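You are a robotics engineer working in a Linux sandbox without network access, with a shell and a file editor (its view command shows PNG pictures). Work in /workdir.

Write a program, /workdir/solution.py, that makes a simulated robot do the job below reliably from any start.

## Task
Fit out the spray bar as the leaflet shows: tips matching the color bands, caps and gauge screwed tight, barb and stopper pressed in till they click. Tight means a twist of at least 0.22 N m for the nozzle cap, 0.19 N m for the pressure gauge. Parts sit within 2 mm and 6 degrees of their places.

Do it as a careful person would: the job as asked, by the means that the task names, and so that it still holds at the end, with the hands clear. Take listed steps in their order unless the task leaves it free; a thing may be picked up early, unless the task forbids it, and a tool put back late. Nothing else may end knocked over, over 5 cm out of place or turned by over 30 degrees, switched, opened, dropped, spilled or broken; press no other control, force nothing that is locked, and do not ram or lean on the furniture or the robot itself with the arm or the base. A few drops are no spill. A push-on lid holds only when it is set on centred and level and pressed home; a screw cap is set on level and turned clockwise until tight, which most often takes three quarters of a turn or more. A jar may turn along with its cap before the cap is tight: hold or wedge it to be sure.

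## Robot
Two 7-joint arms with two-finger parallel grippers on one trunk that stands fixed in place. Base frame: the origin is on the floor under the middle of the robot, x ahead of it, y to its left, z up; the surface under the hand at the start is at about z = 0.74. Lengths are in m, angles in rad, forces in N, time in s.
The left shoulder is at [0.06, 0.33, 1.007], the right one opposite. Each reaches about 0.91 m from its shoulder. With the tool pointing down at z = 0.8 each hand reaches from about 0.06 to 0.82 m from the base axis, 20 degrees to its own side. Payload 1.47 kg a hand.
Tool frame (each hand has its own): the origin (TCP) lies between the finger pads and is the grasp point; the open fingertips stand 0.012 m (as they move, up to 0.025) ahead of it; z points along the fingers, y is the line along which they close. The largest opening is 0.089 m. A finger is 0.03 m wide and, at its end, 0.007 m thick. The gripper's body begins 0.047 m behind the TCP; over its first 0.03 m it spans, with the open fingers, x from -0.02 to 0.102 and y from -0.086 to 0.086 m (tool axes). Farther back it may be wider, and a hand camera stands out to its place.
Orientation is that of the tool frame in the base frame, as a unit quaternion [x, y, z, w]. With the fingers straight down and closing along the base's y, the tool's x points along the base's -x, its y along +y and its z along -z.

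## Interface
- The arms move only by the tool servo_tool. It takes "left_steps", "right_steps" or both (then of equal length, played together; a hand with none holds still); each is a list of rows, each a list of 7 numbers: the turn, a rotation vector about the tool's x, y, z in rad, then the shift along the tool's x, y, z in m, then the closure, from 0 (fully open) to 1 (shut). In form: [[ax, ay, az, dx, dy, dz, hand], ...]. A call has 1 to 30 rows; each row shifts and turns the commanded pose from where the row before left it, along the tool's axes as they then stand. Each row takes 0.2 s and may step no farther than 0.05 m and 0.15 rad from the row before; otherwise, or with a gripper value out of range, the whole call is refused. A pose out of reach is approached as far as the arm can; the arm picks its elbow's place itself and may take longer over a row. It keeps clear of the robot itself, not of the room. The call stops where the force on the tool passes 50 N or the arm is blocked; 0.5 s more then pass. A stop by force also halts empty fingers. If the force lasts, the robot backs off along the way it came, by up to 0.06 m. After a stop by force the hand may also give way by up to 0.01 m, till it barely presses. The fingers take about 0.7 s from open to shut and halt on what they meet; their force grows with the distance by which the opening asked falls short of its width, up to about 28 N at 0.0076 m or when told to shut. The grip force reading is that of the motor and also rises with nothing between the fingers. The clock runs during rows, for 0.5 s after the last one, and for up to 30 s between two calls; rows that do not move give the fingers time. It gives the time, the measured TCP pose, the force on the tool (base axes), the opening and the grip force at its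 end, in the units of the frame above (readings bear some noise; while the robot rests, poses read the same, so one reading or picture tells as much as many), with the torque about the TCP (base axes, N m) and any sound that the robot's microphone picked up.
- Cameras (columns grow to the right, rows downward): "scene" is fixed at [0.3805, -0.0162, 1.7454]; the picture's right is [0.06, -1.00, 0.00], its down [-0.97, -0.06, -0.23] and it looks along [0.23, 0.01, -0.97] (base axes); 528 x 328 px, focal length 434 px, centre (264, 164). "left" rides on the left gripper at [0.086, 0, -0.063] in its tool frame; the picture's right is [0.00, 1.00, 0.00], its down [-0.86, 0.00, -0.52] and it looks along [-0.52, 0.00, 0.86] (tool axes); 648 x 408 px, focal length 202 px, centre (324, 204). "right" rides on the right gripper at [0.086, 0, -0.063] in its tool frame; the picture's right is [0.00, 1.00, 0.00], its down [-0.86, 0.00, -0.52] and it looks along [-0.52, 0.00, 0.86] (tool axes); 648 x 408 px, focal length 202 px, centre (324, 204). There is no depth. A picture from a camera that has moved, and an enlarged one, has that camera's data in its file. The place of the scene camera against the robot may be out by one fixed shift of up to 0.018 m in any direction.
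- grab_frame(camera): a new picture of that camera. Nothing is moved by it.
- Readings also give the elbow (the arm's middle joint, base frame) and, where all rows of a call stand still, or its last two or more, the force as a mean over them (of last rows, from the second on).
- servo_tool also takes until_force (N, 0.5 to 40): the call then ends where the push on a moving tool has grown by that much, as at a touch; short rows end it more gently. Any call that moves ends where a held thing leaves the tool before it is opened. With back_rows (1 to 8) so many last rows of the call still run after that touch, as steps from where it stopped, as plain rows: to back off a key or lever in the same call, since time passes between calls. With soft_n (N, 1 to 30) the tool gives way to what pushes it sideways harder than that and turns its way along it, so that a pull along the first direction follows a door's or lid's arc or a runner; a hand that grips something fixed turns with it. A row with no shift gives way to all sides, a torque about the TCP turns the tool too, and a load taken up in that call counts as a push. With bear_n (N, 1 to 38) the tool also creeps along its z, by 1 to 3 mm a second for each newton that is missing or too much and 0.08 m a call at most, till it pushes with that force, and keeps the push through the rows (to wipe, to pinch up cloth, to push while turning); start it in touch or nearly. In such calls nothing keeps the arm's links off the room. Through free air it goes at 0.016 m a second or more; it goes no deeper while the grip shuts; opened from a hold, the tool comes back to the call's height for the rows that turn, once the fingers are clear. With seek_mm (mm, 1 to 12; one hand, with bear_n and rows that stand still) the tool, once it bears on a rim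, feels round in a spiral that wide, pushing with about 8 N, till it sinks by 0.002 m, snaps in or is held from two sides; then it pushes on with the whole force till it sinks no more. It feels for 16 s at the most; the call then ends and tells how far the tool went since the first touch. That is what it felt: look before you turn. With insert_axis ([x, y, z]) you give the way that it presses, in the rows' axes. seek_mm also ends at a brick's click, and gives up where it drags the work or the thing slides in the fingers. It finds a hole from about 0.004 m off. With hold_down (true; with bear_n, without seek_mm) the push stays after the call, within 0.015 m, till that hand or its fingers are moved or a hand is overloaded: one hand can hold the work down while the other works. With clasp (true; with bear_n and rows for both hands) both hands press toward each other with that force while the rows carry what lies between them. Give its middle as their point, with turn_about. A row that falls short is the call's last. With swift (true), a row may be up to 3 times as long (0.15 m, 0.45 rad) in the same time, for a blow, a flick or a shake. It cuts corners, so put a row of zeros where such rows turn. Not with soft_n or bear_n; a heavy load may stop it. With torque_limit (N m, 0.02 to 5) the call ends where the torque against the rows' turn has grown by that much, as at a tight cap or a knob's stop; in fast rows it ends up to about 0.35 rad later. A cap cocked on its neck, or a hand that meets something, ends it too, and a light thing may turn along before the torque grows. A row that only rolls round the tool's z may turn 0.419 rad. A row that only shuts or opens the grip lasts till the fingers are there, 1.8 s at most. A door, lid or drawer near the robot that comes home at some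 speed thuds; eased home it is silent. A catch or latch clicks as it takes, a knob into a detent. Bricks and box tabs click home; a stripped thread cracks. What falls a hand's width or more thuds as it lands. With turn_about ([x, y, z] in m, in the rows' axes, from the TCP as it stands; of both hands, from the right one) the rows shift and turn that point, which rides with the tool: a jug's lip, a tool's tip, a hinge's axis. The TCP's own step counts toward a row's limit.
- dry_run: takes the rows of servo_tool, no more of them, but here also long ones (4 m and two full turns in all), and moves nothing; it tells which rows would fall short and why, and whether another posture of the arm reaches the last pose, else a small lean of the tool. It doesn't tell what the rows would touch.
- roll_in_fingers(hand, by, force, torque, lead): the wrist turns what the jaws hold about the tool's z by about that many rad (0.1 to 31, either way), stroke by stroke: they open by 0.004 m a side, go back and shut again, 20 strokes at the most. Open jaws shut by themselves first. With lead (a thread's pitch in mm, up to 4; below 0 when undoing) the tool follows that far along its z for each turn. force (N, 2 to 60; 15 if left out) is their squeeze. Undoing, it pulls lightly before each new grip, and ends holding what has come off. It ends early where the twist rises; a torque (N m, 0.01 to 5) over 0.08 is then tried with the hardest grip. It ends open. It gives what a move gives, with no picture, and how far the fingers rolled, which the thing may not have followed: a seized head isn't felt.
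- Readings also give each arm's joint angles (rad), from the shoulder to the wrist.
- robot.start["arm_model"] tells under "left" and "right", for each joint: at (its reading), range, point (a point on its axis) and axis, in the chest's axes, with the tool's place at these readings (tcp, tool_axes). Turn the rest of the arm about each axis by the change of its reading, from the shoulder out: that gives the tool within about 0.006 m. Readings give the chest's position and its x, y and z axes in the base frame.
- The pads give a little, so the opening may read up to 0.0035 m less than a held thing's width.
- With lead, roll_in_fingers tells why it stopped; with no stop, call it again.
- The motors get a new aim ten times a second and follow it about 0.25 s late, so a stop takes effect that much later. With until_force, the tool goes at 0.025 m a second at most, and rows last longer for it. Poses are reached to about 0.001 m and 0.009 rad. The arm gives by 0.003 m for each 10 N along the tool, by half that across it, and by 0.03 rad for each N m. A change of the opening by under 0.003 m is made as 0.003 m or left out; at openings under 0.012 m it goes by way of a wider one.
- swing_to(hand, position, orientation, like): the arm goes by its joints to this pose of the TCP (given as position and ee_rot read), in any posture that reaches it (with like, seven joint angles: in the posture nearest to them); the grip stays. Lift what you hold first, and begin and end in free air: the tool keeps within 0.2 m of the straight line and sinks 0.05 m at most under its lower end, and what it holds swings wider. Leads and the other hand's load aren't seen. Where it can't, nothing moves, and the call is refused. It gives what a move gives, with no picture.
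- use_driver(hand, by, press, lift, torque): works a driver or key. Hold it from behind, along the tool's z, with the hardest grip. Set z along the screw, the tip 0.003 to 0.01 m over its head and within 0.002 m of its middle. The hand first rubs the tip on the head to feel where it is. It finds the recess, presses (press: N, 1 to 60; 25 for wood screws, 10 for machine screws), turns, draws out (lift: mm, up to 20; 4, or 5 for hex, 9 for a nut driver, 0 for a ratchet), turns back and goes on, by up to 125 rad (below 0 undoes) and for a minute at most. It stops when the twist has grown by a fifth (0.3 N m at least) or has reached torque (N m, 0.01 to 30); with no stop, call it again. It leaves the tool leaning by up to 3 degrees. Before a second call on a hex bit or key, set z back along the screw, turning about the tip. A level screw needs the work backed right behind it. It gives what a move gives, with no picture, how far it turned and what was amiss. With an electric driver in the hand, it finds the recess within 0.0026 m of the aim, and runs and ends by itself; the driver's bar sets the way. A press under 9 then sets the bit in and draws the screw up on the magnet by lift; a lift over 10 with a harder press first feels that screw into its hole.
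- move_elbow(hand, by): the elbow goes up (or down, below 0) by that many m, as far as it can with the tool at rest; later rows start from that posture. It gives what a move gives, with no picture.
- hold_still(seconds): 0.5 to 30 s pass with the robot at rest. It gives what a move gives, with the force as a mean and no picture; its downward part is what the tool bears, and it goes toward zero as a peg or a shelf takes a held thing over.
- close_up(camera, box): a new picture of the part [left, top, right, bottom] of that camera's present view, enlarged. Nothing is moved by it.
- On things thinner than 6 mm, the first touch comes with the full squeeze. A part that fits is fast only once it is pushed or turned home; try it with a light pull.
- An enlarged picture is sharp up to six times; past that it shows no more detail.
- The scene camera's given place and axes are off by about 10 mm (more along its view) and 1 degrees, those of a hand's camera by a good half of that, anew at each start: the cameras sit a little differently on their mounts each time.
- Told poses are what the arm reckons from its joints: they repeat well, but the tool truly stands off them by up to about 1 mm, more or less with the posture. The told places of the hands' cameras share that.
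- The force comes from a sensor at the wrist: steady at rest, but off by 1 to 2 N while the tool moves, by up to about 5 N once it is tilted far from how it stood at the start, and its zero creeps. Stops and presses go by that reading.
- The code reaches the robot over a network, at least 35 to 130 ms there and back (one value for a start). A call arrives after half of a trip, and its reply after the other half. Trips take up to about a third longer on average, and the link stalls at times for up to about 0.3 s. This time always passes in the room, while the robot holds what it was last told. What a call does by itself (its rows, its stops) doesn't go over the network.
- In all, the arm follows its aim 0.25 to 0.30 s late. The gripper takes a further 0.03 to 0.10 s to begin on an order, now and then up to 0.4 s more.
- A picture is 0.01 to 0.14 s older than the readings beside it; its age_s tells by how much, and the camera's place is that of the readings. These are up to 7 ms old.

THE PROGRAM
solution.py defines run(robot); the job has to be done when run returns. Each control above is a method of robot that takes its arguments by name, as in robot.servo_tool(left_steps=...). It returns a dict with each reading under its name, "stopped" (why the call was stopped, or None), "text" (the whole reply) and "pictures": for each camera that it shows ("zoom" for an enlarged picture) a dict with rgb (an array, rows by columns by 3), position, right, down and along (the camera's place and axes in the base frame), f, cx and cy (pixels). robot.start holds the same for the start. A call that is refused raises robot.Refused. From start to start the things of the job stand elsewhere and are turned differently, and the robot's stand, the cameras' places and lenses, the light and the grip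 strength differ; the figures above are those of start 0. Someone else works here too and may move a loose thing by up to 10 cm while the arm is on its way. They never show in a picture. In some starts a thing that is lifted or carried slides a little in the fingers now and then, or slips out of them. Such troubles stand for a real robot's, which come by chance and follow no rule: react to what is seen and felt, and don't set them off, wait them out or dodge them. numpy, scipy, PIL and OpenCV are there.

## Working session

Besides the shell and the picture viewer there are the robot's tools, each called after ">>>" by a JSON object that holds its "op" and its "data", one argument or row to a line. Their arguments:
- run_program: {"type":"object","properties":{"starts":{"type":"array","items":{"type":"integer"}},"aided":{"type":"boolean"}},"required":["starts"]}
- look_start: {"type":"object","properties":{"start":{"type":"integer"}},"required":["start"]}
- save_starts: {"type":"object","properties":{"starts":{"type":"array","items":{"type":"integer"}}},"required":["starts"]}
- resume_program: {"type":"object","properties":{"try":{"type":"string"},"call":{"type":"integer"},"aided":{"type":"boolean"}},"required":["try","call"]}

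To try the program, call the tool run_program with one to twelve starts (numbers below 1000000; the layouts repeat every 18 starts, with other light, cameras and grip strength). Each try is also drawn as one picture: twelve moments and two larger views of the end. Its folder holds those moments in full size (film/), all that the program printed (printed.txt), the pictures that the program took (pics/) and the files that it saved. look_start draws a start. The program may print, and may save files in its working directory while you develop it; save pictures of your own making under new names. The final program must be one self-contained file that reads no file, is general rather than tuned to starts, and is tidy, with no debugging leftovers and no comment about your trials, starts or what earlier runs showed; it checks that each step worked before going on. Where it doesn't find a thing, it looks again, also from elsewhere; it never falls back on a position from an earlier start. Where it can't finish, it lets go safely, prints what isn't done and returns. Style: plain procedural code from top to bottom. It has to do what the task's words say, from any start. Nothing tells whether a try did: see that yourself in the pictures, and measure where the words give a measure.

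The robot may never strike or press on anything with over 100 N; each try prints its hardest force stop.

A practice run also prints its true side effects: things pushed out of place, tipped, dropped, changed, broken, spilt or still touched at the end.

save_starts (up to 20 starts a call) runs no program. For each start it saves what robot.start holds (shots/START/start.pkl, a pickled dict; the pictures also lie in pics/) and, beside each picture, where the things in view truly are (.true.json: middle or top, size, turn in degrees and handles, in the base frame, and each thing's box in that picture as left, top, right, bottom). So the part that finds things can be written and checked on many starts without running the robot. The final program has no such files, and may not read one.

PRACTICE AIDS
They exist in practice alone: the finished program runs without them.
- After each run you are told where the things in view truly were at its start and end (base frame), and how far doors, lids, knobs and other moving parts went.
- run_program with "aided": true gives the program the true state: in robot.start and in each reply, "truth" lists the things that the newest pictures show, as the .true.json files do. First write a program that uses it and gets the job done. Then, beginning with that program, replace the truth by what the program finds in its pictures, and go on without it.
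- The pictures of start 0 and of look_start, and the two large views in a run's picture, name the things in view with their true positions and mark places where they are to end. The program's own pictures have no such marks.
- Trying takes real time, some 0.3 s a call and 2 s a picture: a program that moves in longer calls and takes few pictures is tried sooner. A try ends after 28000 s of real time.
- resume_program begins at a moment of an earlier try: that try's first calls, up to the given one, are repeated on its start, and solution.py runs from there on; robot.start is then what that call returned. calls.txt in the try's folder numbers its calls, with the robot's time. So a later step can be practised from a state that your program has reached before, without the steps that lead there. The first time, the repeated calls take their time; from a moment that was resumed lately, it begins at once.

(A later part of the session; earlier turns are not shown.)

View /workdir/v/a.png

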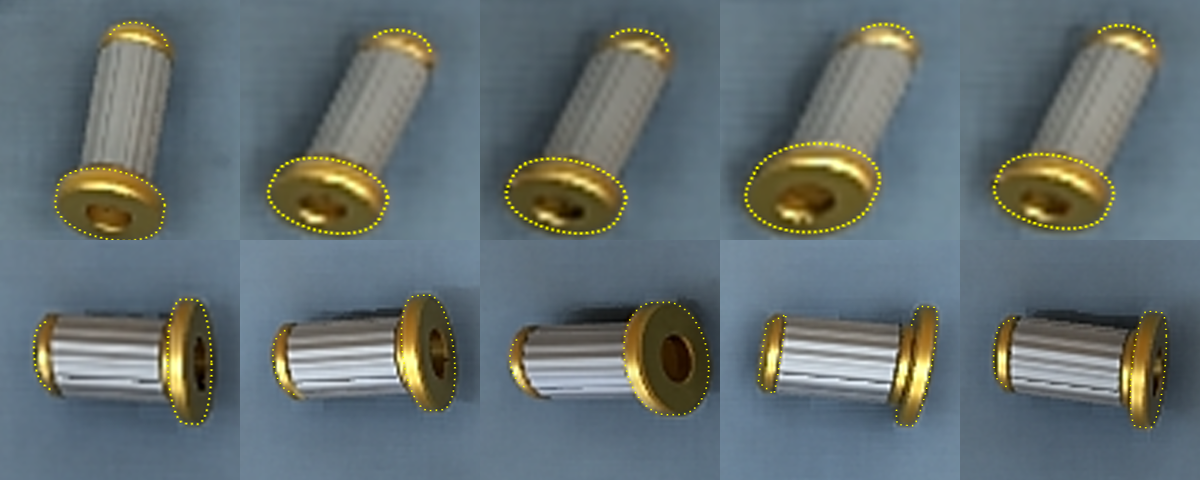

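```bash
cd /workdir && ls dev dev/src && wc -l dev/src/*.py && cat dev/src/a_base.py
```

```text
dev:
calls.py
e1.py
e2.py
e3.py
e4.py
e5.py
e6.py
e7.py
e8.py
f1.py
f2.py
f3.py
f4.py
fing9.pkl
g1.py
layouts.pkl
lg.py
mk.sh
mkstate.py
mont.py
off.py
pics.py
rect.py
src
src_018
st11.py
state.py
sub.py
sum.py
t1.py
t10.py
t11.py
t12.py
t13.py
t14.py
t15.py
t16.py
t17.py
t18.py
t19.py
t2.py
t20.py
t21.py
t22.py
t23.py
t24.py
t25.py
t26.py
t27.py
t28.py
t29.py
t3.py
t30.py
t4.py
t5.py
t6.py
t7.py
t8.py
t9.py
tr.sh
vz.py
x1.py
x2.py
x3.py
x4.py
x5.py
x6.py
x7.py
x8.py
x9.py
xl.py
xlib.py
xr.py
xs.py

dev/src:
a_base.py
b_vision.py
c_plan.py
d_look.py
e_job.py
z_log.py
  425 dev/src/a_base.py
  486 dev/src/b_vision.py
  285 dev/src/c_plan.py
   76 dev/src/d_look.py
  530 dev/src/e_job.py
   41 dev/src/z_log.py
 1843 total
"""Fit out the spray bar: strainers, gaskets, tips, caps, gauge, then barb and stopper.

Every part is found and measured with the hand cameras.  The bar may stand beyond the reach of an
upright tool, so the hands work leaning outward, camera on top, and hold the parts at that slant.
A tool pose is a place, a heading (where the camera side points) and a lean; the jaws close level.
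Lengths are in metres and angles in radians, except where a name or a comment says mm.
"""
import cv2
import numpy as np
from scipy.ndimage import gaussian_filter1d, map_coordinates, maximum_filter1d
from scipy.optimize import linear_sum_assignment
from scipy.spatial.transform import Rotation

MM = 0.001
DEG = np.pi / 180
UP = np.array([0.0, 0.0, 1.0])
TABLE = 0.74
TRAVEL_Z = 0.91
SIDE = {"left": 1, "right": -1}
OTHER = {"left": "right", "right": "left"}
FULL_OPEN = 0.0888
PLAIN_POSTURE = [0.1, 0.1, 0.0, 1.8, 0.0, 1.0, 0.0]
CAMERA_PLACE = np.array([0.086, 0.0, -0.063])
CAMERA_AXES = np.array([[0.0, -0.856, -0.517], [1.0, 0.0, 0.0], [0.0, -0.517, 0.856]])

arms = {}       # per hand: commanded pose, jaw closure, camera calibration
world = {}      # the robot, its last readings, and what has been seen of the table


class Trouble(Exception):
    """A step did not work out; the text says how."""


# ---------------------------------------------------------------- geometry

def unit(v):
    return v / np.linalg.norm(v, axis=-1, keepdims=True)


def level(heading):
    return np.array([np.cos(heading), np.sin(heading), 0.0])


def wrap(angle):
    return (angle + np.pi) % (2 * np.pi) - np.pi


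def across(a, b):
    """Distance between two places, seen from above."""
    return float(np.hypot(a[0] - b[0], a[1] - b[1]))


def tool_axes(heading, lean):
    x = np.cos(lean) * level(heading) + np.sin(lean) * UP
    z = np.sin(lean) * level(heading) - np.cos(lean) * UP
    return np.column_stack([x, np.cross(z, x), z])


def shoulder(hand):
    return np.array([0.06, 0.33 * SIDE[hand], 1.007])


def outward(hand, place):
    """Heading from the shoulder to a place."""
    way = place - shoulder(hand)
    return float(np.arctan2(way[1], way[0]))


def fingertip(opening):
    """How far the fingertips stand ahead of the TCP; they swing on links of 55 mm."""
    return np.sqrt(0.055 ** 2 - (opening / 2 - 0.009) ** 2) - 0.0299


# ---------------------------------------------------------------- motion

def ask(control, **arguments):
    reply = getattr(world["robot"], control)(**arguments)
    if "left_position" in reply:
        world["readings"] = reply
        world["heard"] += reply.get("heard") or ""
    return reply


def reading(hand, name):
    return np.array(world["readings"][hand + "_" + name])


def tool_pose(hand):
    return reading(hand, "position"), Rotation.from_quat(reading(hand, "ee_rot")).as_matrix()


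def opening(hand):
    return float(reading(hand, "gripper_width"))


def take_stock(hand):
    """Take the measured pose as the one that the tool is aimed at."""
    arm = arms[hand]
    arm["place"], arm["axes"] = tool_pose(hand)
    x, y, z = arm["axes"].T
    heading = arm["aim"][1] + wrap(np.arctan2(y[0], -y[1]) - arm["aim"][1])
    arm["aim"] = arm["place"], heading, float(np.arctan2(x[2], -z[2]))


def leg(start, end, stride=0.035, turn=0.12):
    """Poses along a straight way between two poses, eased at both ends."""
    span = max(np.linalg.norm(end[0] - start[0]) / stride, np.hypot(end[1] - start[1], end[2] - start[2]) / turn)
    count = max(1, int(np.ceil(span)))
    pace = np.ones(count) if count < 2 else np.r_[0.5, np.ones(count - 1), 0.5]
    return [tuple(a + share * (b - a) for a, b in zip(start, end)) for share in np.cumsum(pace) / pace.sum()]


def aim(hand):
    return arms[hand]["aim"]


def rows_for(hand, poses):
    place, axes = arms[hand]["place"], arms[hand]["axes"]
    rows = []
    for next_place, heading, lean in poses:
        next_axes = tool_axes(heading, lean)
        turn = Rotation.from_matrix(axes.T @ next_axes).as_rotvec()
        rows.append(np.r_[turn, axes.T @ (next_place - place), arms[hand]["closure"]].tolist())
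        place, axes = next_place, next_axes
    return rows


def follow(hand, poses, free=True, **options):
    """Play the poses; returns why the robot stopped short, or None.

    Rows are steps from the robot's own aim, which is not told.  While the tool is free, each
    measured pose improves the estimate of it.
    """
    arm = arms[hand]
    for first in range(0, len(poses), 30):
        batch = poses[first:first + 30]
        reply = ask("servo_tool", **{hand + "_steps": rows_for(hand, batch)}, **options)
        place, axes = batch[-1][0], tool_axes(*batch[-1][1:])
        trust = free * min(1.0, 0.4 + len(batch) / 25)
        measured, measured_axes = tool_pose(hand)
        turn = Rotation.from_matrix(axes.T @ measured_axes).as_rotvec()
        arm.update(aim=batch[-1], place=place + trust * (measured - place),
                   axes=axes @ Rotation.from_rotvec(0.4 * free * turn).as_matrix())
        if reply["stopped"]:
            take_stock(hand)
            return reply["stopped"]
    return None


def off_pose(hand):
    """Whether the tool stands clearly off its aim."""
    place, axes = tool_pose(hand)
    turn = Rotation.from_matrix(axes.T @ tool_axes(*aim(hand)[1:])).magnitude()
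    return np.linalg.norm(place - aim(hand)[0]) > 5 * MM or turn > 2 * DEG


def wrist_places(hand, places, axes):
    """Where the wrist's middle is for these tool poses."""
    along = axes[..., 2]
    flange = places - 0.247 * along
    back = shoulder(hand) - flange
    return flange + 0.076 * unit(back - along * (back * along).sum(-1, keepdims=True))


def stretch(hand, places, axes):
    """Distance from shoulder to wrist; the arm is straight at 0.649."""
    return np.linalg.norm(wrist_places(hand, places, axes) - shoulder(hand), axis=-1)


def within_reach(hand, pose):
    """The pose, drawn toward the shoulder as far as need be."""
    place, heading, lean = pose
    while stretch(hand, place, tool_axes(heading, lean)) > 0.638:
        place = place - 0.003 * level(outward(hand, place))
    return place, heading, lean


def unwound(hand, pose):
    """The same pose with its heading counted so that the wrist is twisted least."""
    straight = outward(hand, pose[0])
    return pose[0], straight + wrap(pose[1] - straight), pose[2]


def raised(pose, by):
    return pose[0] + UP * by, pose[1], pose[2]


def orbit(pose, centre, by):
    """The pose turned about an upright line."""
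    return centre + Rotation.from_rotvec(UP * by).apply(pose[0] - centre), pose[1] + by, pose[2]


def twisted(hand):
    """Whether the arm has wound itself far out of its plain posture."""
    joints = reading(hand, "joint angles")
    return (np.abs(joints[[0, 2, 4]]) > (2.0, 1.6, 2.4)).any() or joints[5] < -0.5


def straighten(hand):
    """Rise and swing the arm back into its plain posture, elbow up."""
    start = aim(hand)
    follow(hand, [within_reach(hand, step) for step in leg(start, raised(start, max(0, 1.0 - start[0][2])), 0.025)])
    turn = Rotation.from_matrix(tool_axes(0.0, 10 * DEG)).as_quat()
    try:
        ask("swing_to", hand=hand, position=[0.58, 0.3 * SIDE[hand], 1.03], orientation=turn.tolist(), like=PLAIN_POSTURE)
        arms[hand]["aim"] = (start[0], 0.0, 0.0)
    except world["robot"].Refused as refusal:
        note("REFUSED", refusal)
    take_stock(hand)
    note("swing", reading(hand, "joint angles"))


def go_along(hand, poses):
    """Move through poses in free air; returns whether the tool has reached the last."""
    stopped = follow(hand, [step for a, b in zip([aim(hand)] + poses, poses)
                            for step in (leg(a, b, 0.025) if np.linalg.norm(a[0] - b[0]) > 0.04 else [b])])
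    if stopped:
        raise Trouble("the %s arm stopped on its way: %s" % (hand, stopped))
    arrived = not off_pose(hand)
    if not arrived:
        note("SHORT", (tool_pose(hand)[0] - aim(hand)[0]) / MM, reading(hand, "joint angles"))
        take_stock(hand)
    return arrived


def travel(hand, pose):
    """Go straight up and then across, above everything, to a pose or to the place over it."""
    end = unwound(hand, raised(pose, max(0, TRAVEL_Z - pose[0][2])))
    for attempt in range(3):
        if attempt == 2 or twisted(hand):
            straighten(hand)
        start = aim(hand)
        top = raised(start, max(0, TRAVEL_Z - start[0][2]))
        if go_along(hand, [top] + [within_reach(hand, step) for step in leg(top, end, 0.03, 0.1)[:-1]] + [end]):
            return
    raise Trouble("the %s arm does not reach its pose" % hand)


def creep(hand, place, force=5.0, slow=4 * MM):
    """Move straight to a place, the last bit slowly, and stop at a touch; returns whether one came."""
    start, (_, heading, lean) = arms[hand]["place"], aim(hand)
    length = np.linalg.norm(place - start) + 1e-9
    way, fast = (place - start) / length, max(0, length - slow)
    marks = np.r_[np.linspace(0, fast, int(np.ceil(fast / (5 * MM))) + 1)[1:],
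                  np.linspace(fast, length, int(np.ceil((length - fast) / MM)) + 1)[1:]]
    stopped = follow(hand, [(start + way * mark, heading, lean) for mark in marks], free=force < 6, until_force=force)
    if stopped and "force" not in stopped:
        raise Trouble("the %s arm stopped on its way: %s" % (hand, stopped))
    if stopped:
        reached = start + way * ((tool_pose(hand)[0] - start) @ way)
        arms[hand].update(place=reached, axes=tool_axes(heading, lean), aim=(reached, heading, lean))
    return bool(stopped)


def lower_to(hand, height, force=5.0, slow=4 * MM):
    return creep(hand, np.r_[aim(hand)[0][:2], height], force, slow)


def press(hand, force, seconds, **options):
    """Press straight down with that force and ease off again; returns the height reached under the load."""
    heading, lean = aim(hand)[1:]
    heights = []
    for push, time, ways in ((force, seconds, options), (2.0, 0.8 + force / 30, {"soft_n": 3.0})):
        rows = [[0.0] * 6 + [arms[hand]["closure"]]] * round(time / 0.2)
        before = world["readings"]["clock"]
        reply = ask("servo_tool", **{hand + "_steps": rows}, bear_n=push, insert_axis=(-tool_pose(hand)[1][2]).tolist(), **ways)
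        heights.append(tool_pose(hand)[0][2])
        note("bear", push, ways, round(reply["clock"] - before, 1), (tool_pose(hand)[0] - aim(hand)[0]) / MM, reading(hand, "wrist_force"), opening(hand) / MM, reply.get("heard") or "", (reply["stopped"] or "")[:90])
    take_stock(hand)
    arms[hand]["aim"] = aim(hand)[0], heading, lean
    return heights[0]


def glide(hand, *poses, stride=0.01):
    """Move through some poses in free air."""
    stopped = follow(hand, [step for a, b in zip((aim(hand),) + poses, poses) for step in leg(a, b, stride)])
    if stopped:
        raise Trouble("the %s arm stopped on its way: %s" % (hand, stopped))


def settle(hand, pose, within=0.4 * MM, tries=4):
    """Go to a pose close by, and nudge the tool till it reads that near it."""
    place, heading, lean = pose
    for attempt in range(tries):
        nudge = 0.25 * DEG * np.array([np.cos(2.4 * attempt), np.sin(2.4 * attempt)]) * (attempt > 0)
        glide(hand, (place, heading + nudge[0], lean + nudge[1]))
        miss = place - tool_pose(hand)[0]
        if np.hypot(*miss[:2]) < within * (1 + attempt / tries) and abs(miss[2]) < 2.5 * within:
            return


def set_jaws(hand, gap):
    """Open or shut the jaws to that gap; returns the opening reached."""
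    arms[hand]["closure"] = float(np.clip(1 - gap / FULL_OPEN, 0, 1))
    ask("servo_tool", **{hand + "_steps": [[0.0] * 6 + [arms[hand]["closure"]]]})
    return opening(hand)


def park(hand):
    travel(hand, (np.array([0.42, 0.50 * SIDE[hand], 1.0]), 20 * DEG * SIDE[hand], 10 * DEG))


# ---------------------------------------------------------------- pictures

def take_view(hand, box):
    """An enlarged picture from a hand camera, with the camera's calibrated pose."""
    picture = ask("close_up", camera=hand, box=[int(round(side)) for side in box])["pictures"]["zoom"]
    place, axes = tool_pose(hand)
    arm = arms[hand]
    return {"rgb": picture["rgb"].astype(np.float32), "f": picture["f"],
            "centre": np.array([picture["cx"], picture["cy"]]), "hand": hand,
            "eye": place + axes @ arm["eye"], "axes": axes @ arm["eye_axes"],
            "tool": (place, axes), "opening": opening(hand)}


def project(view, points):
    local = (points - view["eye"]) @ view["axes"]
    return view["centre"] + view["f"] * local[..., :2] / local[..., 2:]


def on_plane(view, pixels, height):
    """Where the sight lines through these pixels meet a level plane."""
    flat = (np.asarray(pixels, float) - view["centre"]) / view["f"]
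    rays = np.concatenate([flat, np.ones_like(flat[..., :1])], -1) @ view["axes"].T
    return view["eye"] + rays * (height - view["eye"][2]) / np.minimum(rays[..., 2:], -1e-3)


def view_of(hand, point, zoom):
    """A picture enlarged around a point of the room."""
    place, axes = tool_pose(hand)
    lens = arms[hand]["lens"]
    local = ((point - place) @ axes - arms[hand]["eye"]) @ arms[hand]["eye_axes"]
    half = lens["size"] / 2 / zoom
    middle = np.clip(lens["centre"] + lens["f"] * local[:2] / local[2], half, lens["size"] - half)
    return take_view(hand, np.r_[middle - half, middle + half])


def sample(image, pixels):
    return map_coordinates(image, [pixels[..., 1] - 0.5, pixels[..., 0] - 0.5], order=1, mode="nearest")


def in_picture(view, pixels, border):
    return ((pixels > border) & (pixels < np.array(view["rgb"].shape[1::-1]) - border)).all(-1)


def find_edges(image, pixels, normals, reach):
    """Along each normal, the offset and the steepness of the image's steepest fall."""
    offsets = np.arange(-reach - 3, reach + 3.01, 0.5)
    profiles = sample(image, pixels[:, None] + offsets[:, None] * normals[:, None])
    fall = -2 * gaussian_filter1d(profiles, 2.0, axis=1, order=1)[:, 5:-5]
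    best = fall[:, 1:-1].argmax(1) + 1
    before, peak, after = (fall[np.arange(len(best)), best + k] for k in (-1, 0, 1))
    fine = np.clip(0.5 * (before - after) / np.minimum(before - 2 * peak + after, -1e-9), -1, 1)
    return offsets[5:-5][best] + 0.5 * fine, peak * ((peak >= before) & (peak >= after))


def edge_equations(view, image, points, normals, pivot, reach, least):
    """How a shift and a turn about the pivot move an outline toward the picture's edges.

    Returns one row of six factors (pixels per metre and per radian) and one miss in pixels for
    each outline point that has an edge within reach.
    """
    pixels = project(view, points)
    misses, steepness = find_edges(image, pixels, normals, reach)
    local = (points - view["eye"]) @ view["axes"]
    pull = np.column_stack([normals, -(normals * local[:, :2]).sum(1) / local[:, 2]])
    pull = (pull * view["f"] / local[:, 2:]) @ view["axes"].T
    good = (steepness > least) & in_picture(view, pixels, 4)
    return np.column_stack([pull, np.cross(points - pivot, pull)])[good], misses[good]


def robust_step(rows, misses, prior_rows, prior_misses, scale):
    """Least squares that lets stray edges go; the prior rows come in units of their spread."""
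    step = np.zeros(rows.shape[1])
    for spread in (4 * scale, 2 * scale, scale, scale, scale):
        weights = 1 / (1 + ((misses - rows @ step) / spread) ** 2)
        step = np.linalg.solve((rows.T * weights) @ rows + prior_rows.T @ prior_rows,
                               (rows.T * weights) @ misses + prior_rows.T @ prior_misses)
    return step


# ---------------------------------------------------------------- camera calibration

def finger_outline(view):
    """Points on the finger edges that a hand's camera sees, and their normals in the picture."""
    face, tip = view["opening"] / 2, fingertip(view["opening"])
    lines = []
    for side in (-1, 1):
        lines += [((x, side * face, tip - 0.75 * MM), (1, 0, 0), (0, -side, 0))
                  for x in np.linspace(-10, 10, 14) * MM]
        lines += [((-14.7 * MM, side * face, tip - back), (0, 0, 1), (0, -side, 0))
                  for back in np.linspace(5, 32, 18) * MM]
        lines += [((14.8 * MM, side * (face + out), tip - 0.9 * MM), (0, 1, 0), (0, 0, 1))
                  for out in np.linspace(2.5, 5.2, 6) * MM]
        lines += [((15.7 * MM, side * (face + 6.8 * MM), tip - back), (0, 0, 1), (0, side, 0))
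                  for back in np.linspace(5, 18, 12) * MM if face > 30 * MM]
    points, tangents, outwards = (np.array(column, float) for column in zip(*lines))
    pixels = project(view, points)
    along = project(view, points + 0.1 * MM * tangents) - pixels
    normals = unit(np.column_stack([along[:, 1], -along[:, 0]]))
    side = np.sign(((project(view, points + 0.1 * MM * outwards) - pixels) * normals).sum(1))
    return points, normals * side[:, None]


def calibrate(hand):
    """Find how the camera sits on the hand from its view of the hand's own fingers."""
    views = []
    for gap, boxes in ((0.02, [(243, 204, 405, 306)]), (FULL_OPEN, [(170, 220, 332, 322), (316, 220, 478, 322)])):
        set_jaws(hand, gap)
        views += [take_view(hand, box) for box in boxes]
    eye, axes = CAMERA_PLACE, unit(CAMERA_AXES.T).T
    pivot = np.array([0.0, 0.0, 0.015])
    for reach in (70, 50, 30, 16, 8, 4, 3, 3):
        found = []
        for view in views:
            view = dict(view, eye=eye, axes=axes)
            darkness = -view["rgb"][..., 2] / np.percentile(view["rgb"][..., 2], 75)
            found.append(edge_equations(view, darkness, *finger_outline(view), pivot, reach, 0.06))
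        rows, misses = (np.concatenate(column) for column in zip(*found))
        steady = np.diag([1 / 0.01] * 3 + [1 / (0.1 * DEG if reach > 20 else 2 * DEG)] * 3) * max(1, reach / 4)
        step = robust_step(rows, misses, steady, np.zeros(6), max(0.4, reach / 12))
        back = Rotation.from_rotvec(-step[3:]).as_matrix()
        eye, axes = pivot + back @ (eye - pivot - step[:3]), back @ axes
    arms[hand].update(eye=eye, eye_axes=axes, table=np.median(chroma(views[0]["rgb"][:80]), (0, 1)))
    return np.sum(np.abs(misses) < 1.5) > 100
```

```bash
cd /workdir && cat dev/src/b_vision.py
```

```text
# ---------------------------------------------------------------- shapes and colours

RING = np.array([level(turn) for turn in np.linspace(0, 2 * np.pi, 36, endpoint=False)])


def drum(bottom, top, radius, top_radius=None):
    """Corner points of a round piece; sizes in mm."""
    return np.r_[RING * radius + UP * bottom, RING * (top_radius or radius) + UP * top] * MM


def block(xs, ys, zs):
    """Corner points of a box; limits in mm."""
    return np.array([(x, y, z) for x in xs for y in ys for z in zs]) * MM


# Limits on (log red/green, log blue/green, log brightness), each taken against the table's:
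# three weights, the least sum, and the sum's margin in a plain case.
COLOURS = {
    "yellow": [(0, -1, 0, 0.21, 0.35), (-1, -1, 0, 0.09, 0.15), (1, 0, 0, -0.12, 0.15)],
    "wood": [(0, -1, 0, 0.3, 0.25), (1, 0, 0, 0.12, 0.12)],
    "orange": [(1, 0.3, 0, 0.33, 0.2), (0, -1, 0, 0.27, 0.2), (1, 1, 0, -0.12, 0.15)],
    "red": [(1, 0, 0, 0.45, 0.45), (0, 1, 0, -0.33, 0.12), (1, -2, 0, 0.3, 0.3)],
    "green": [(-1, -1, 0, 0.45, 0.45), (-1, 0, 0, 0.1, 0.2)],
    "blue": [(-1, 1, 0, 0.28, 0.28), (0, 1, 0, 0.1, 0.15)],
    "purple": [(1, 1, 0, 0.4, 0.4), (0, 1, 0, 0.15, 0.15), (1, 0, 0, 0.1, 0.15)],
    "black": [(0.7, -0.7, -1, 0.28, 0.25), (1, 0, 0, -0.04, 0.06), (-1, 0, 0, -0.4, 0.1), (0, 1, 0, -0.35, 0.1)],
    "paper": [(0, 0.4, 1, 0.05, 0.2), (0, 1, 0, -0.45, 0.1), (1, -1, 0, 0.12, 0.08)],
    "white": [(1.2, -1.2, 1, 0.28, 0.3), (0, 1, 0, -0.5, 0.1), (1, -1, 0, 0.08, 0.08), (-1, 0, 0, -0.45, 0.1)],
}

# Per kind: its colour, the pieces in that colour, its other pieces, and the tilts at which it rests,
# the usual one first.  Heights count from the end that goes in first.
TIP = [drum(0, 4, 9.2), drum(4, 18, 6.5), drum(18, 20, 6.5, 4.5)]
KINDS = {
    "strainer": ("yellow", [drum(23.7, 26.6, 9.15), drum(0, 2, 6.3)], [drum(2, 23.7, 6.15)], (0, 83, 180)),
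    "gasket": ("orange", [drum(0, 4, 9.15)], [], (0, 36)),
    "green tip": ("green", TIP, [], (0, 101, 180)),
    "yellow tip": ("yellow", TIP, [], (0, 101, 180)),
    "blue tip": ("blue", TIP, [], (0, 101, 180)),
    "red tip": ("red", TIP, [], (0, 101, 180)),
    "cap": ("black", [drum(0, 17, 16.6)], [], (0, 90)),
    "gauge": ("white", [drum(44, 44.5, 23.5)], [drum(22, 44, 25), drum(0, 22, 6.6)], (0, 50)),
    "barb": ("white", [drum(0.4, 34, 7.9), drum(14, 26, 13)] + [drum(low, low + 8, 9.2, 7.6) for low in (34, 42, 50)], [], (97, 0)),
    "stopper": ("purple", [drum(0, 12.5, 5.9), drum(12.5, 26.5, 11.8), drum(26.5, 28, 11.8, 10.3)], [], (90, 65, 0, 180)),
    "peg rack": ("wood", [block((-16, 16), (-97.5, 97.5), (0, 6))], [], (0,)),
    "strainer rack": ("wood", [block((-16.5, 16.5), (-100, 100), (0, 12))], [], (0,)),
    "fitting rack": ("wood", [block((-20, 20), (-82.5, 82.5), (0, 15))], [], (0,)),
    "nozzle": ("bore", [drum(-1, -1, 9.55)], [], ()),
    "inlet": ("bore", [drum(-1.2, -1.2, 8.2)], [], ()),
    "gauge port": ("bore", [drum(-1.2, -1.2, 6.85)], [], ()),
    "flush port": ("bore", [drum(-1.2, -1.2, 6.2)], [], ()),
}
HOLES = {"gasket": drum(0, 4, 4.7)}
LOOSE, RACKS = tuple(KINDS)[:10], tuple(KINDS)[10:13]
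PEG_PLACES = (-0.075, -0.025, 0.025, 0.075)
PEG = [drum(6, 15, 7), drum(15, 19, 4)]
BANDS = ("green", "yellow", "blue", "red")

# The bar's ports: kind, place along the bar and height of the rim over the table, in mm.
PORTS = [("inlet", 220, 61), ("gauge port", 150, 61), ("nozzle", 75, 80), ("nozzle", 0, 80), ("nozzle", -75, 80),
         ("nozzle", -150, 80), ("flush port", -215, 61)]
STANDS = (-112.5, 112.5)
BAR = ([block((-13, 13), (-246, 246), (13, 33)), block((-9, 9), (-246, 246), (33, 39))]
       + [block((-44, 44), (y - 11, y + 11), (0, 9)) for y in STANDS]
       + [block((-19, 19), (y - 9, y + 9), (9, 49)) for y in STANDS]
       + [drum(9, 13, 6) + np.array([x, y, 0]) * MM for x in (-32, 32) for y in STANDS]
       + [block((-17, 17), (y - 17, y + 17), (9, 43)) for _, y, _ in PORTS]
       + [drum(43, rim, 13.3) + np.array([0, y, 0]) * MM for _, y, rim in PORTS])


def placed(thing, pieces):
    return [thing["foot"] + piece @ thing["axes"].T for piece in pieces]


def solid(thing):
    return placed(thing, KINDS[thing["kind"]][1] + KINDS[thing["kind"]][2])


def radius_of(kind):
    return max(piece[:, 0].max() for piece in KINDS[kind][1] + KINDS[kind][2])


def middle(thing):
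    points = np.concatenate(solid(thing))
    heights = (points - thing["foot"]) @ thing["axes"][:, 2]
    return thing["foot"] + thing["axes"][:, 2] * (heights.min() + heights.max()) / 2


def resting(kind, tilt, heading, floor):
    """A thing of that kind over the origin, tilted toward the heading and touching the floor."""
    thing = {"kind": kind, "foot": np.zeros(3), "axes": Rotation.from_euler("yz", [tilt, heading]).as_matrix()}
    thing["foot"] = UP * (floor - np.concatenate(solid(thing))[:, 2].min())
    return thing


def gripper_pieces(gap):
    """The gripper's boxes in the tool frame; the two finger plates come first."""
    face, tip = gap / 2 / MM, fingertip(gap) / MM
    fingers = [((-15.5, 15.5), (0, 7), (-42, -0.5)), ((-9, 9), (7, 12.5), (-42, -6)), ((-16, 16), (0, 20), (-75, -40)),
               ((-8, 8), (15, 38), (-80, -48)), ((-8, 8), (15, min(58, 88 - face)), (-90, -60))]
    return ([block(xs, side * (face + np.array(ys)), tip + np.array(zs)) for xs, ys, zs in fingers for side in (-1, 1)]
            + [block((-20, 22), (-52, 52), (-77, -47)), block((-29, 29), (-52, 52), (-100, -77)),
               block((-38, 38), (-52, 52), (-160, -100)), block((-58, -33), (-16, 16), (-118, -83)),
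               block((22, 112), (-16, 16), (-100, -57)), block((-50, 50), (-50, 50), (-300, -160))])


def chroma(rgb):
    logs = np.log(rgb + 6)
    return np.stack([logs[..., 0] - logs[..., 1], logs[..., 2] - logs[..., 1]], -1)


def tones(view):
    """Hue and brightness of each pixel against the table's."""
    if "tones" not in view:
        glare = (view["rgb"][..., :2].min(2) > 252) * np.clip((240 - view["rgb"][..., 2]) / 20, 0, 1)
        rgb = cv2.GaussianBlur(view["rgb"] + glare[..., None] * np.float32([64, 64, 0]), (0, 0), 0.6)
        hue, light = chroma(rgb), np.log(rgb + 6).mean(2)
        table = arms[view["hand"]]["table"]
        for width in (0.12, 0.06):
            bare = (np.abs(hue - table).max(2) < width) & (light > 3.7)
            table = np.median(hue[bare], 0) if bare.mean() > 0.03 else table
        usual = np.median(light[bare]) if bare.any() else np.median(light)
        bare = (bare & (np.abs(light - usual) < 0.35)).astype(np.float32)
        lit, share = (cv2.blur(cv2.blur(image, (91, 91)), (91, 91)) for image in (bare * (light - usual), bare))
        view["tones"] = np.dstack([hue - table, light - usual - lit / (share + 0.05)]).astype(np.float32)
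    return view["tones"]


def likeness(view, colour):
    """How well each pixel matches a colour: about 1 where it does, below 0 where it doesn't."""
    if colour not in view:
        limits = np.array(COLOURS[colour], np.float32)
        view[colour] = ((tones(view) @ limits[:, :3].T - limits[:, 3]) / limits[:, 4]).min(2)
    return view[colour]


def contrast(view, colour):
    """An image in which things of that colour stand out with true edges."""
    if (colour,) not in view:
        view[colour,] = tones(view) @ np.float32(COLOURS[colour][0][:3]) / COLOURS[colour][0][4]
    return view[colour,]


def covered(view, pieces):
    """The pixels that these pieces take up."""
    mask = np.zeros(view["rgb"].shape[:2], np.uint8)
    for piece in pieces:
        if ((piece - view["eye"]) @ view["axes"][:, 2]).min() > 0.01:
            cv2.fillConvexPoly(mask, cv2.convexHull(project(view, piece).astype(np.int32)), 1)
    return mask > 0


def own_fingers(view):
    if "fingers" not in view:
        place, axes = view["tool"]
        mask = covered(view, placed({"foot": place, "axes": axes}, gripper_pieces(view["opening"])[:10]))
        view["fingers"] = cv2.dilate(mask.astype(np.uint8), np.ones((7, 7), np.uint8)) > 0
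    return view["fingers"]


def pixels_per_mm(view, point):
    return view["f"] * MM / ((point - view["eye"]) @ view["axes"][:, 2])


# ---------------------------------------------------------------- fitting shapes to pictures

def outline(view, pieces, plain=()):
    """Points on the outline of some convex pieces, and the outline's normals in the picture.

    The plain pieces have no outline of their own; they only hide what lies behind them.
    """
    hulls, points, normals, owners = [], [], [], []
    for number, piece in enumerate(list(pieces) + list(plain)):
        corners = cv2.convexHull(project(view, piece).astype(np.float32), returnPoints=False)[:, 0]
        loop = piece[np.r_[corners, corners[0]]]
        flat = project(view, loop)
        sides = np.diff(flat, axis=0)
        facing = unit(np.column_stack([sides[:, 1], -sides[:, 0]]) + 1e-12)
        way = np.r_[0, np.cumsum(np.linalg.norm(sides, axis=1))]
        stops = np.arange(0.5, way[-1], max(1.0, way[-1] / 150, pixels_per_mm(view, piece[0])))
        hulls.append((facing, (facing * flat[:-1]).sum(1), np.linalg.norm(piece.mean(0) - view["eye"])))
        points.append(np.column_stack([np.interp(stops, way, column) for column in loop.T]))
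        normals.append(facing[np.searchsorted(way, stops) - 1])
        owners.append(np.full(len(stops), number))
    points, normals, owners = np.concatenate(points), np.concatenate(normals), np.concatenate(owners)
    beside, depths = project(view, points) + normals, np.array([hull[2] for hull in hulls])[owners]
    free = (owners < len(pieces)) & in_picture(view, beside, 3) & (sample(own_fingers(view), beside) == 0)
    for number, (facing, limits, depth) in enumerate(hulls):
        if number < len(pieces):
            free &= (owners == number) | ((beside @ facing.T - limits).max(1) > 0)
        else:
            free &= (depths < depth) | (((beside - 4 * normals) @ facing.T - limits).max(1) > 0)
    return points[free], normals[free]


def outline_of(view, thing):
    """A thing's outline, with that of any hole through it."""
    points, normals = outline(view, *(placed(thing, pieces) for pieces in KINDS[thing["kind"]][1:3]))
    rims = placed(thing, np.split(HOLES[thing["kind"]], 2)) if thing["kind"] in HOLES else []
    for rim, other in zip(rims, rims[::-1]):
        pixels, beyond = project(view, rim), project(view, other)
        shown = np.array([inside(pixel, beyond) > 0 for pixel in pixels]) & (sample(own_fingers(view), pixels) == 0)
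        points, normals = np.r_[points, rim[shown]], np.r_[normals, unit(pixels.mean(0) - pixels[shown])]
    return points, normals


def fit(view, thing, freedom, reaches):
    """Move a thing till its outline lies on the picture's edges, and note from 0 to 1 how well it does.

    Each row of freedom is a shift and a turn by which the thing may well be off; reaches are in mm.
    """
    colour, pieces = KINDS[thing["kind"]][:2]
    image, thing, freedom = contrast(view, colour), dict(thing), np.array(freedom)
    total, stiff = np.zeros(len(freedom)), 3 * np.eye(len(freedom))
    on_its_mesh = thing["kind"] == "strainer" and abs(thing["axes"][2, 2]) < 0.5
    for reach in reaches:
        pivot = np.concatenate(placed(thing, pieces)).mean(0)
        scale = pixels_per_mm(view, pivot)
        edges = outline(view, solid(thing)) if on_its_mesh else outline_of(view, thing)
        rows, misses = edge_equations(view, image, *edges, pivot, max(1.5, reach * scale), 0.05)
        step = robust_step(rows @ freedom.T, misses, stiff, -stiff @ total, max(0.5, reach * scale / 5))
        total += step
        move = step @ freedom
        turn = Rotation.from_rotvec(move[3:]).as_matrix()
        thing.update(foot=pivot + move[:3] + turn @ (thing["foot"] - pivot), axes=turn @ thing["axes"])
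    points, normals = outline_of(view, thing)
    if len(points) < 12:
        return dict(thing, match=0.0)
    pixels = project(view, points)
    misses, steepness = find_edges(image, pixels, normals, max(2.0, 1.5 * scale))
    filled = sample(likeness(view, colour), pixels - max(1.5, scale) * normals) > 0
    return dict(thing, match=float(np.mean(filled * (steepness > 0.06) / (1 + (misses / max(1.0, 0.7 * scale)) ** 2))))


def shift(way, size):
    return np.r_[np.array(way) * size, 0, 0, 0]


def twist(way, size):
    return np.r_[0, 0, 0, np.array(way) * size]


ON_A_FLOOR = [shift((1, 0, 0), 0.02), shift((0, 1, 0), 0.02), twist(UP, 0.7)]


def pegs():
    return [{"foot": rack["foot"] + rack["axes"][:, 1] * along, "axes": rack["axes"]}
            for rack in world["racks"] if rack["kind"] == "peg rack" for along in PEG_PLACES]


def floor_at(place):
    """Height of the table or rack under a place."""
    for rack in world["racks"]:
        size = KINDS[rack["kind"]][1][0].max(0)
        if (np.abs((place - rack["foot"]) @ rack["axes"])[:2] < size[:2]).all():
            return TABLE + size[2]
    return TABLE


def ways_to_rest(view, kind, pixel, heading):
    """The poses in which a thing of that kind could show at this pixel, the usual ones first."""
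    spot = on_plane(view, pixel, TABLE + 0.012)
    floor = TABLE if kind in RACKS else floor_at(spot)
    if kind == "gasket":
        peg = min(pegs(), key=lambda peg: across(peg["foot"], spot), default=None)
        away = across(peg["foot"], spot) if peg else 1.0
        poses = [(0, 0, TABLE + 0.015)] * (away < 0.007) + [(0, 0, floor)] * (away > 0.0135)
        if 0.007 <= away < 0.0165:
            poses.append((36 * DEG, np.arctan2(*(spot - peg["foot"])[1::-1]), floor))
        groups = [poses]
    elif kind in RACKS:
        groups = [[(0, heading + np.pi / 2, floor)]]
    else:
        turns = 2 if kind == "barb" else 8
        groups = [[(tilt * DEG, heading + 2 * np.pi * turn / turns, floor) for turn in range(turns if tilt % 180 else 1)]
                  for tilt in KINDS[kind][3]]
    for group in groups:
        things = [resting(kind, *pose) for pose in group]
        for thing in things:
            centre = placed(thing, KINDS[kind][1])[0].mean(0) if KINDS[kind][2] else middle(thing)
            thing["foot"] = thing["foot"] + on_plane(view, pixel, centre[2]) - centre
        yield things


def blobs(view, mask, least, most):
    """Middle pixel and heading of the long side for each patch whose area, in square mm, is in range."""
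    count, labels, stats, centres = cv2.connectedComponentsWithStats(mask.astype(np.uint8))
    for label in range(1, count):
        spot = on_plane(view, centres[label], TABLE)
        area = stats[label, cv2.CC_STAT_AREA] / pixels_per_mm(view, spot) ** 2
        if least < area < most and 0.27 < spot[0] < 0.98 and abs(spot[1]) < 0.62:
            ground = on_plane(view, np.argwhere(labels == label)[::3, ::-1], TABLE)[:, :2]
            long_side = np.linalg.eigh(np.cov(ground.T))[1][:, 1]
            yield centres[label] + 0.5, np.arctan2(long_side[1], long_side[0])


def cores(view, mask, radius):
    """What stays of a mask's patches, their holes filled, when that many mm are pared off."""
    filled = np.zeros(mask.shape, np.uint8)
    cv2.drawContours(filled, cv2.findContours(mask.astype(np.uint8), cv2.RETR_EXTERNAL, cv2.CHAIN_APPROX_SIMPLE)[0], -1, 1, -1)
    scale = pixels_per_mm(view, on_plane(view, np.array(mask.shape[::-1]) / 2, TABLE))
    return cv2.distanceTransform(filled, cv2.DIST_L2, 5) > radius * scale


def find(view, kind, hidden):
    """The poses in which things of a kind would explain what the view shows outside the hidden pixels."""
    colour, pieces = KINDS[kind][:2]
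    mask = (likeness(view, colour) > 0) & ~hidden
    if kind in RACKS:
        spots = list(blobs(view, cores(view, mask, 3), 3000, 10000))
    else:
        pare = {"cap": 11, "gauge": 12, "barb": 3, "gasket": 0, "strainer": 1}.get(kind, 2)
        spots = list(blobs(view, cores(view, mask, pare), 15, 2500 if colour in ("white", "black") else 900))
    found = []
    for pixel, heading in spots:
        for rank, things in enumerate(ways_to_rest(view, kind, pixel, heading)):
            tries = [fit(view, thing, ON_A_FLOOR, (7, 4, 2, 1.2)) for thing in things]
            for thing in sorted(tries, key=lambda thing: -thing["match"])[:2]:
                if thing["match"] > 0.3 and in_picture(view, project(view, np.concatenate(placed(thing, pieces))), 2).all():
                    sight = unit(view["eye"] - thing["foot"])[2] * pixels_per_mm(view, thing["foot"]) ** 0.25
                    found.append(dict(thing, rank=rank, worth=thing["match"] * sight, view=view, pixel=pixel))
            if any(thing["match"] > 0.8 for thing in tries):
                break
    return found


def inside(point, points):
    """How far a point lies inside the hull of some points in the plane."""
    return cv2.pointPolygonTest(cv2.convexHull(points.astype(np.float32)), (point[0], point[1]), True)


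def overlap(thing, other):
    """Whether a thing's middle lies on or right beside another thing, seen from above."""
    return inside(middle(thing), np.concatenate(solid(other))[:, :2]) > -0.65 * radius_of(thing["kind"])


def best_of(things):
    """The things whose place on the table and in the picture no better seen one takes."""
    kept = []
    for thing in sorted(things, key=lambda thing: -thing["worth"]):
        view, pixel = thing.pop("view"), thing.pop("pixel")
        if not any(overlap(thing, other) or inside(pixel, project(view, np.concatenate(solid(other)))) > 0 for other in kept):
            kept.append(thing)
    return kept


# ---------------------------------------------------------------- what stands on the table

GRID = np.stack(np.meshgrid(np.arange(0.3, 1.0, 0.002), np.arange(-0.62, 0.62, 0.002), [0.0], indexing="ij"), -1)[:, :, 0]


def from_above(view, image, height):
    """An image laid out on the grid, and the cells that the view holds."""
    pixels = project(view, GRID + UP * height)
    return sample(image, pixels), in_picture(view, pixels, 2)


def leaflet_pixels(view):
    """The pixels of any wide sheet of paper."""
    paper = cv2.morphologyEx((likeness(view, "paper") > 0).astype(np.uint8), cv2.MORPH_CLOSE, np.ones((5, 5), np.uint8))
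    mask = np.zeros(paper.shape, np.uint8)
    for contour in cv2.findContours(paper, cv2.RETR_EXTERNAL, cv2.CHAIN_APPROX_SIMPLE)[0]:
        ground = on_plane(view, contour[:, 0], TABLE)
        if cv2.contourArea(ground[:, :2].astype(np.float32)) > 0.006 and ground[:, 0].mean() > 0.75 > 1.3 * abs(ground[:, 1].mean()):
            cv2.fillConvexPoly(mask, cv2.convexHull(contour), 1)
    return mask > 0


def find_leaflet(views):
    """Slabs that step back and up over the leaning leaflet."""
    hides, shows = np.zeros((2,) + GRID.shape[:2], bool)
    for view in views:
        paper, seen = from_above(view, leaflet_pixels(view).astype(np.float32), TABLE)
        hides |= seen & (paper > 0.5)
        shows |= seen & (paper < 0.5) & (from_above(view, np.abs(tones(view)[..., :2]).max(2), TABLE)[0] < 0.07)
    cells = GRID[cv2.morphologyEx((hides & ~shows).astype(np.uint8), cv2.MORPH_OPEN, np.ones((3, 3), np.uint8)) > 0]
    if not len(cells):
        return []
    rim = cells[cv2.convexHull(cells[:, :2].astype(np.float32), returnPoints=False)[:, 0]]
    return [np.r_[rim + (0.014 * step, 0, TABLE + 0.045 * step), rim + (0.014 * step, 0, TABLE + 0.045 * (step + 1))]
            for step in range(7)]


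def find_racks(views):
    """The wooden racks; the one for the gaskets has pegs where the other has dark holes."""
    racks = []
    for view in views:
        for rack in [rack for kind in RACKS for rack in find(view, kind, leaflet_pixels(view))]:
            spots = [drum(10, 10, 4) + np.array([0, along, 0]) for along in PEG_PLACES]
            top, holes = (np.median(tones(view)[covered(view, placed(rack, pieces)), 2]) for pieces in (KINDS[rack["kind"]][1], spots))
            holed = holes < top - 0.55
            racks.append(rack if rack["kind"] == "fitting rack" else dict(rack, kind="strainer rack" if holed else "peg rack"))
    racks = best_of(racks)
    return [rack for number, rack in enumerate(racks) if rack["kind"] not in [other["kind"] for other in racks[:number]]]


def band_colours(views, bar):
    """How much of each band colour shows around the neck of each nozzle."""
    shares = np.zeros((4, len(BANDS)))
    for view in views:
        for row, (_, along, _) in enumerate(PORTS[2:6]):
            neck = covered(view, placed(bar, [drum(43, 55, 17) + np.array([0, along, 0]) * MM]))
            shares[row] += [(likeness(view, colour)[neck] > 0).sum() for colour in BANDS]
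    return shares


def fit_bar(views, bar):
    """The bar shifted to where its bores show darkest within their rims, with that score."""
    shifts = np.array([(x, y, 0) for x in range(-18, 19, 2) for y in range(-8, 9, 2)]) * MM
    scores = np.zeros(len(shifts))
    for view in views:
        for kind, along, rim in PORTS:
            centre = bar["foot"] + (bar["axes"][:, 1] * along + UP * rim) * MM
            if in_picture(view, project(view, centre), 30):
                for sign, radius in ((1, 11.5), (-1, radius_of(kind) / MM - 2)):
                    pixels = project(view, centre + shifts[:, None] + RING[::2] * radius * MM)
                    scores += sign * np.clip(sample(tones(view)[..., 2], pixels), -0.8, 0).mean(1)
    return dict(bar, foot=bar["foot"] + shifts[scores.argmax()], score=scores.max())


def find_stands(views):
    """The bar's middle and turn, by the red feet of its two stands; None if they don't show."""
    layers = [from_above(view, ((likeness(view, "red") > 0) & ~leaflet_pixels(view)).astype(np.float32), TABLE + 0.008)
              for view in views]
    red = sum(layer * seen for layer, seen in layers) / np.maximum(1, sum(seen for _, seen in layers))
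    offsets = np.moveaxis(np.mgrid[-70:71, -70:71] * 2.0, 0, -1)
    tries = []
    for turn in np.arange(-90, 90, 3) * DEG:
        x, y = np.abs(offsets @ level(turn)[:2]), np.abs(np.abs(offsets @ level(turn + np.pi / 2)[:2]) - STANDS[1])
        feet, around = (20 < x) & (x < 44) & (y < 11), (20 < x) & (x < 52) & (y < 19)
        score = cv2.filter2D(red.astype(np.float32), -1, (1.5 * feet - 0.5 * around) / feet.sum(), borderType=cv2.BORDER_CONSTANT)
        tries.append((score.max(), turn, GRID[np.unravel_index(score.argmax(), score.shape)] + UP * TABLE))
    score, turn, foot = max(tries, key=lambda entry: entry[0])
    return (foot, turn) if score > 0.2 else None


def find_ports(views, foot, turn):
    """The bar the right way round, and its ports with the colours of their bands; None if these don't show."""
    ends = [max((fit_bar(views, {"foot": foot, "axes": Rotation.from_euler("z", turn + half + off * DEG).as_matrix()})
                 for off in np.arange(-4, 4.1, 0.5)), key=lambda bar: bar["score"]) for half in (0, np.pi)]
    for bar in sorted(ends, key=lambda bar: -bar["score"]):
        shares = band_colours(views, bar)
        rows, colours = linear_sum_assignment(np.sqrt(shares), maximize=True)
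        if shares[rows, colours].min() > 25:
            bands = [None, None] + [BANDS[colour] for colour in colours] + [None]
            return bar, [{"kind": kind, "band": band, "axes": bar["axes"], "holds": [],
                          "foot": bar["foot"] + (bar["axes"][:, 1] * along + UP * rim) * MM}
                         for band, (kind, along, rim) in zip(bands, PORTS)]
    return None


def fitted_pieces():
    """The bar with all that has been fitted to it."""
    return placed(world["bar"], BAR) + [piece for port in world["ports"] for part in port["holds"] for piece in solid(part)]


def out_of_sight(view):
    """The pixels in which no loose part can show."""
    if "hidden" not in view:
        hidden = own_fingers(view) | leaflet_pixels(view) | covered(view, world["leaflet"][:1] + fitted_pieces())
        view["hidden"] = cv2.dilate(hidden.astype(np.uint8), np.ones((3, 3), np.uint8)) > 0
    return view["hidden"]


def in_plain_sight(view, part):
    pixels = project(view, np.concatenate(solid(part)))
    return in_picture(view, pixels, 8).all() and sample(out_of_sight(view), pixels).mean() < 0.25


def find_parts(views):
    """The loose parts that some views show; each is judged by all the views that have it in plain sight."""
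    nearby = [shift((1, 0, 0), 0.002), shift((0, 1, 0), 0.002), twist(UP, 0.05)]
    parts = []
    for view in views:
        wood = cv2.dilate(covered(view, [solid(rack)[0] for rack in world["racks"]]).astype(np.uint8), np.ones((5, 5), np.uint8)) > 0
        wood &= tones(view)[..., 1] < -0.25
        for kind in LOOSE:
            for part in find(view, kind, out_of_sight(view) | (wood & (KINDS[kind][0] in ("yellow", "white")))):
                matches = [fit(other, part, nearby, (2.5, 1.2))["match"] for other in views
                           if other is not view and in_plain_sight(other, part)]
                agreed = (part["match"] + sum(matches) + 0.2) / (len(matches) + 1.4) - 0.08 * part["rank"]
                if agreed > 0.33:
                    parts.append(dict(part, agreed=agreed, worth=agreed + 0.1 * part["worth"]))
    return best_of(parts)
```

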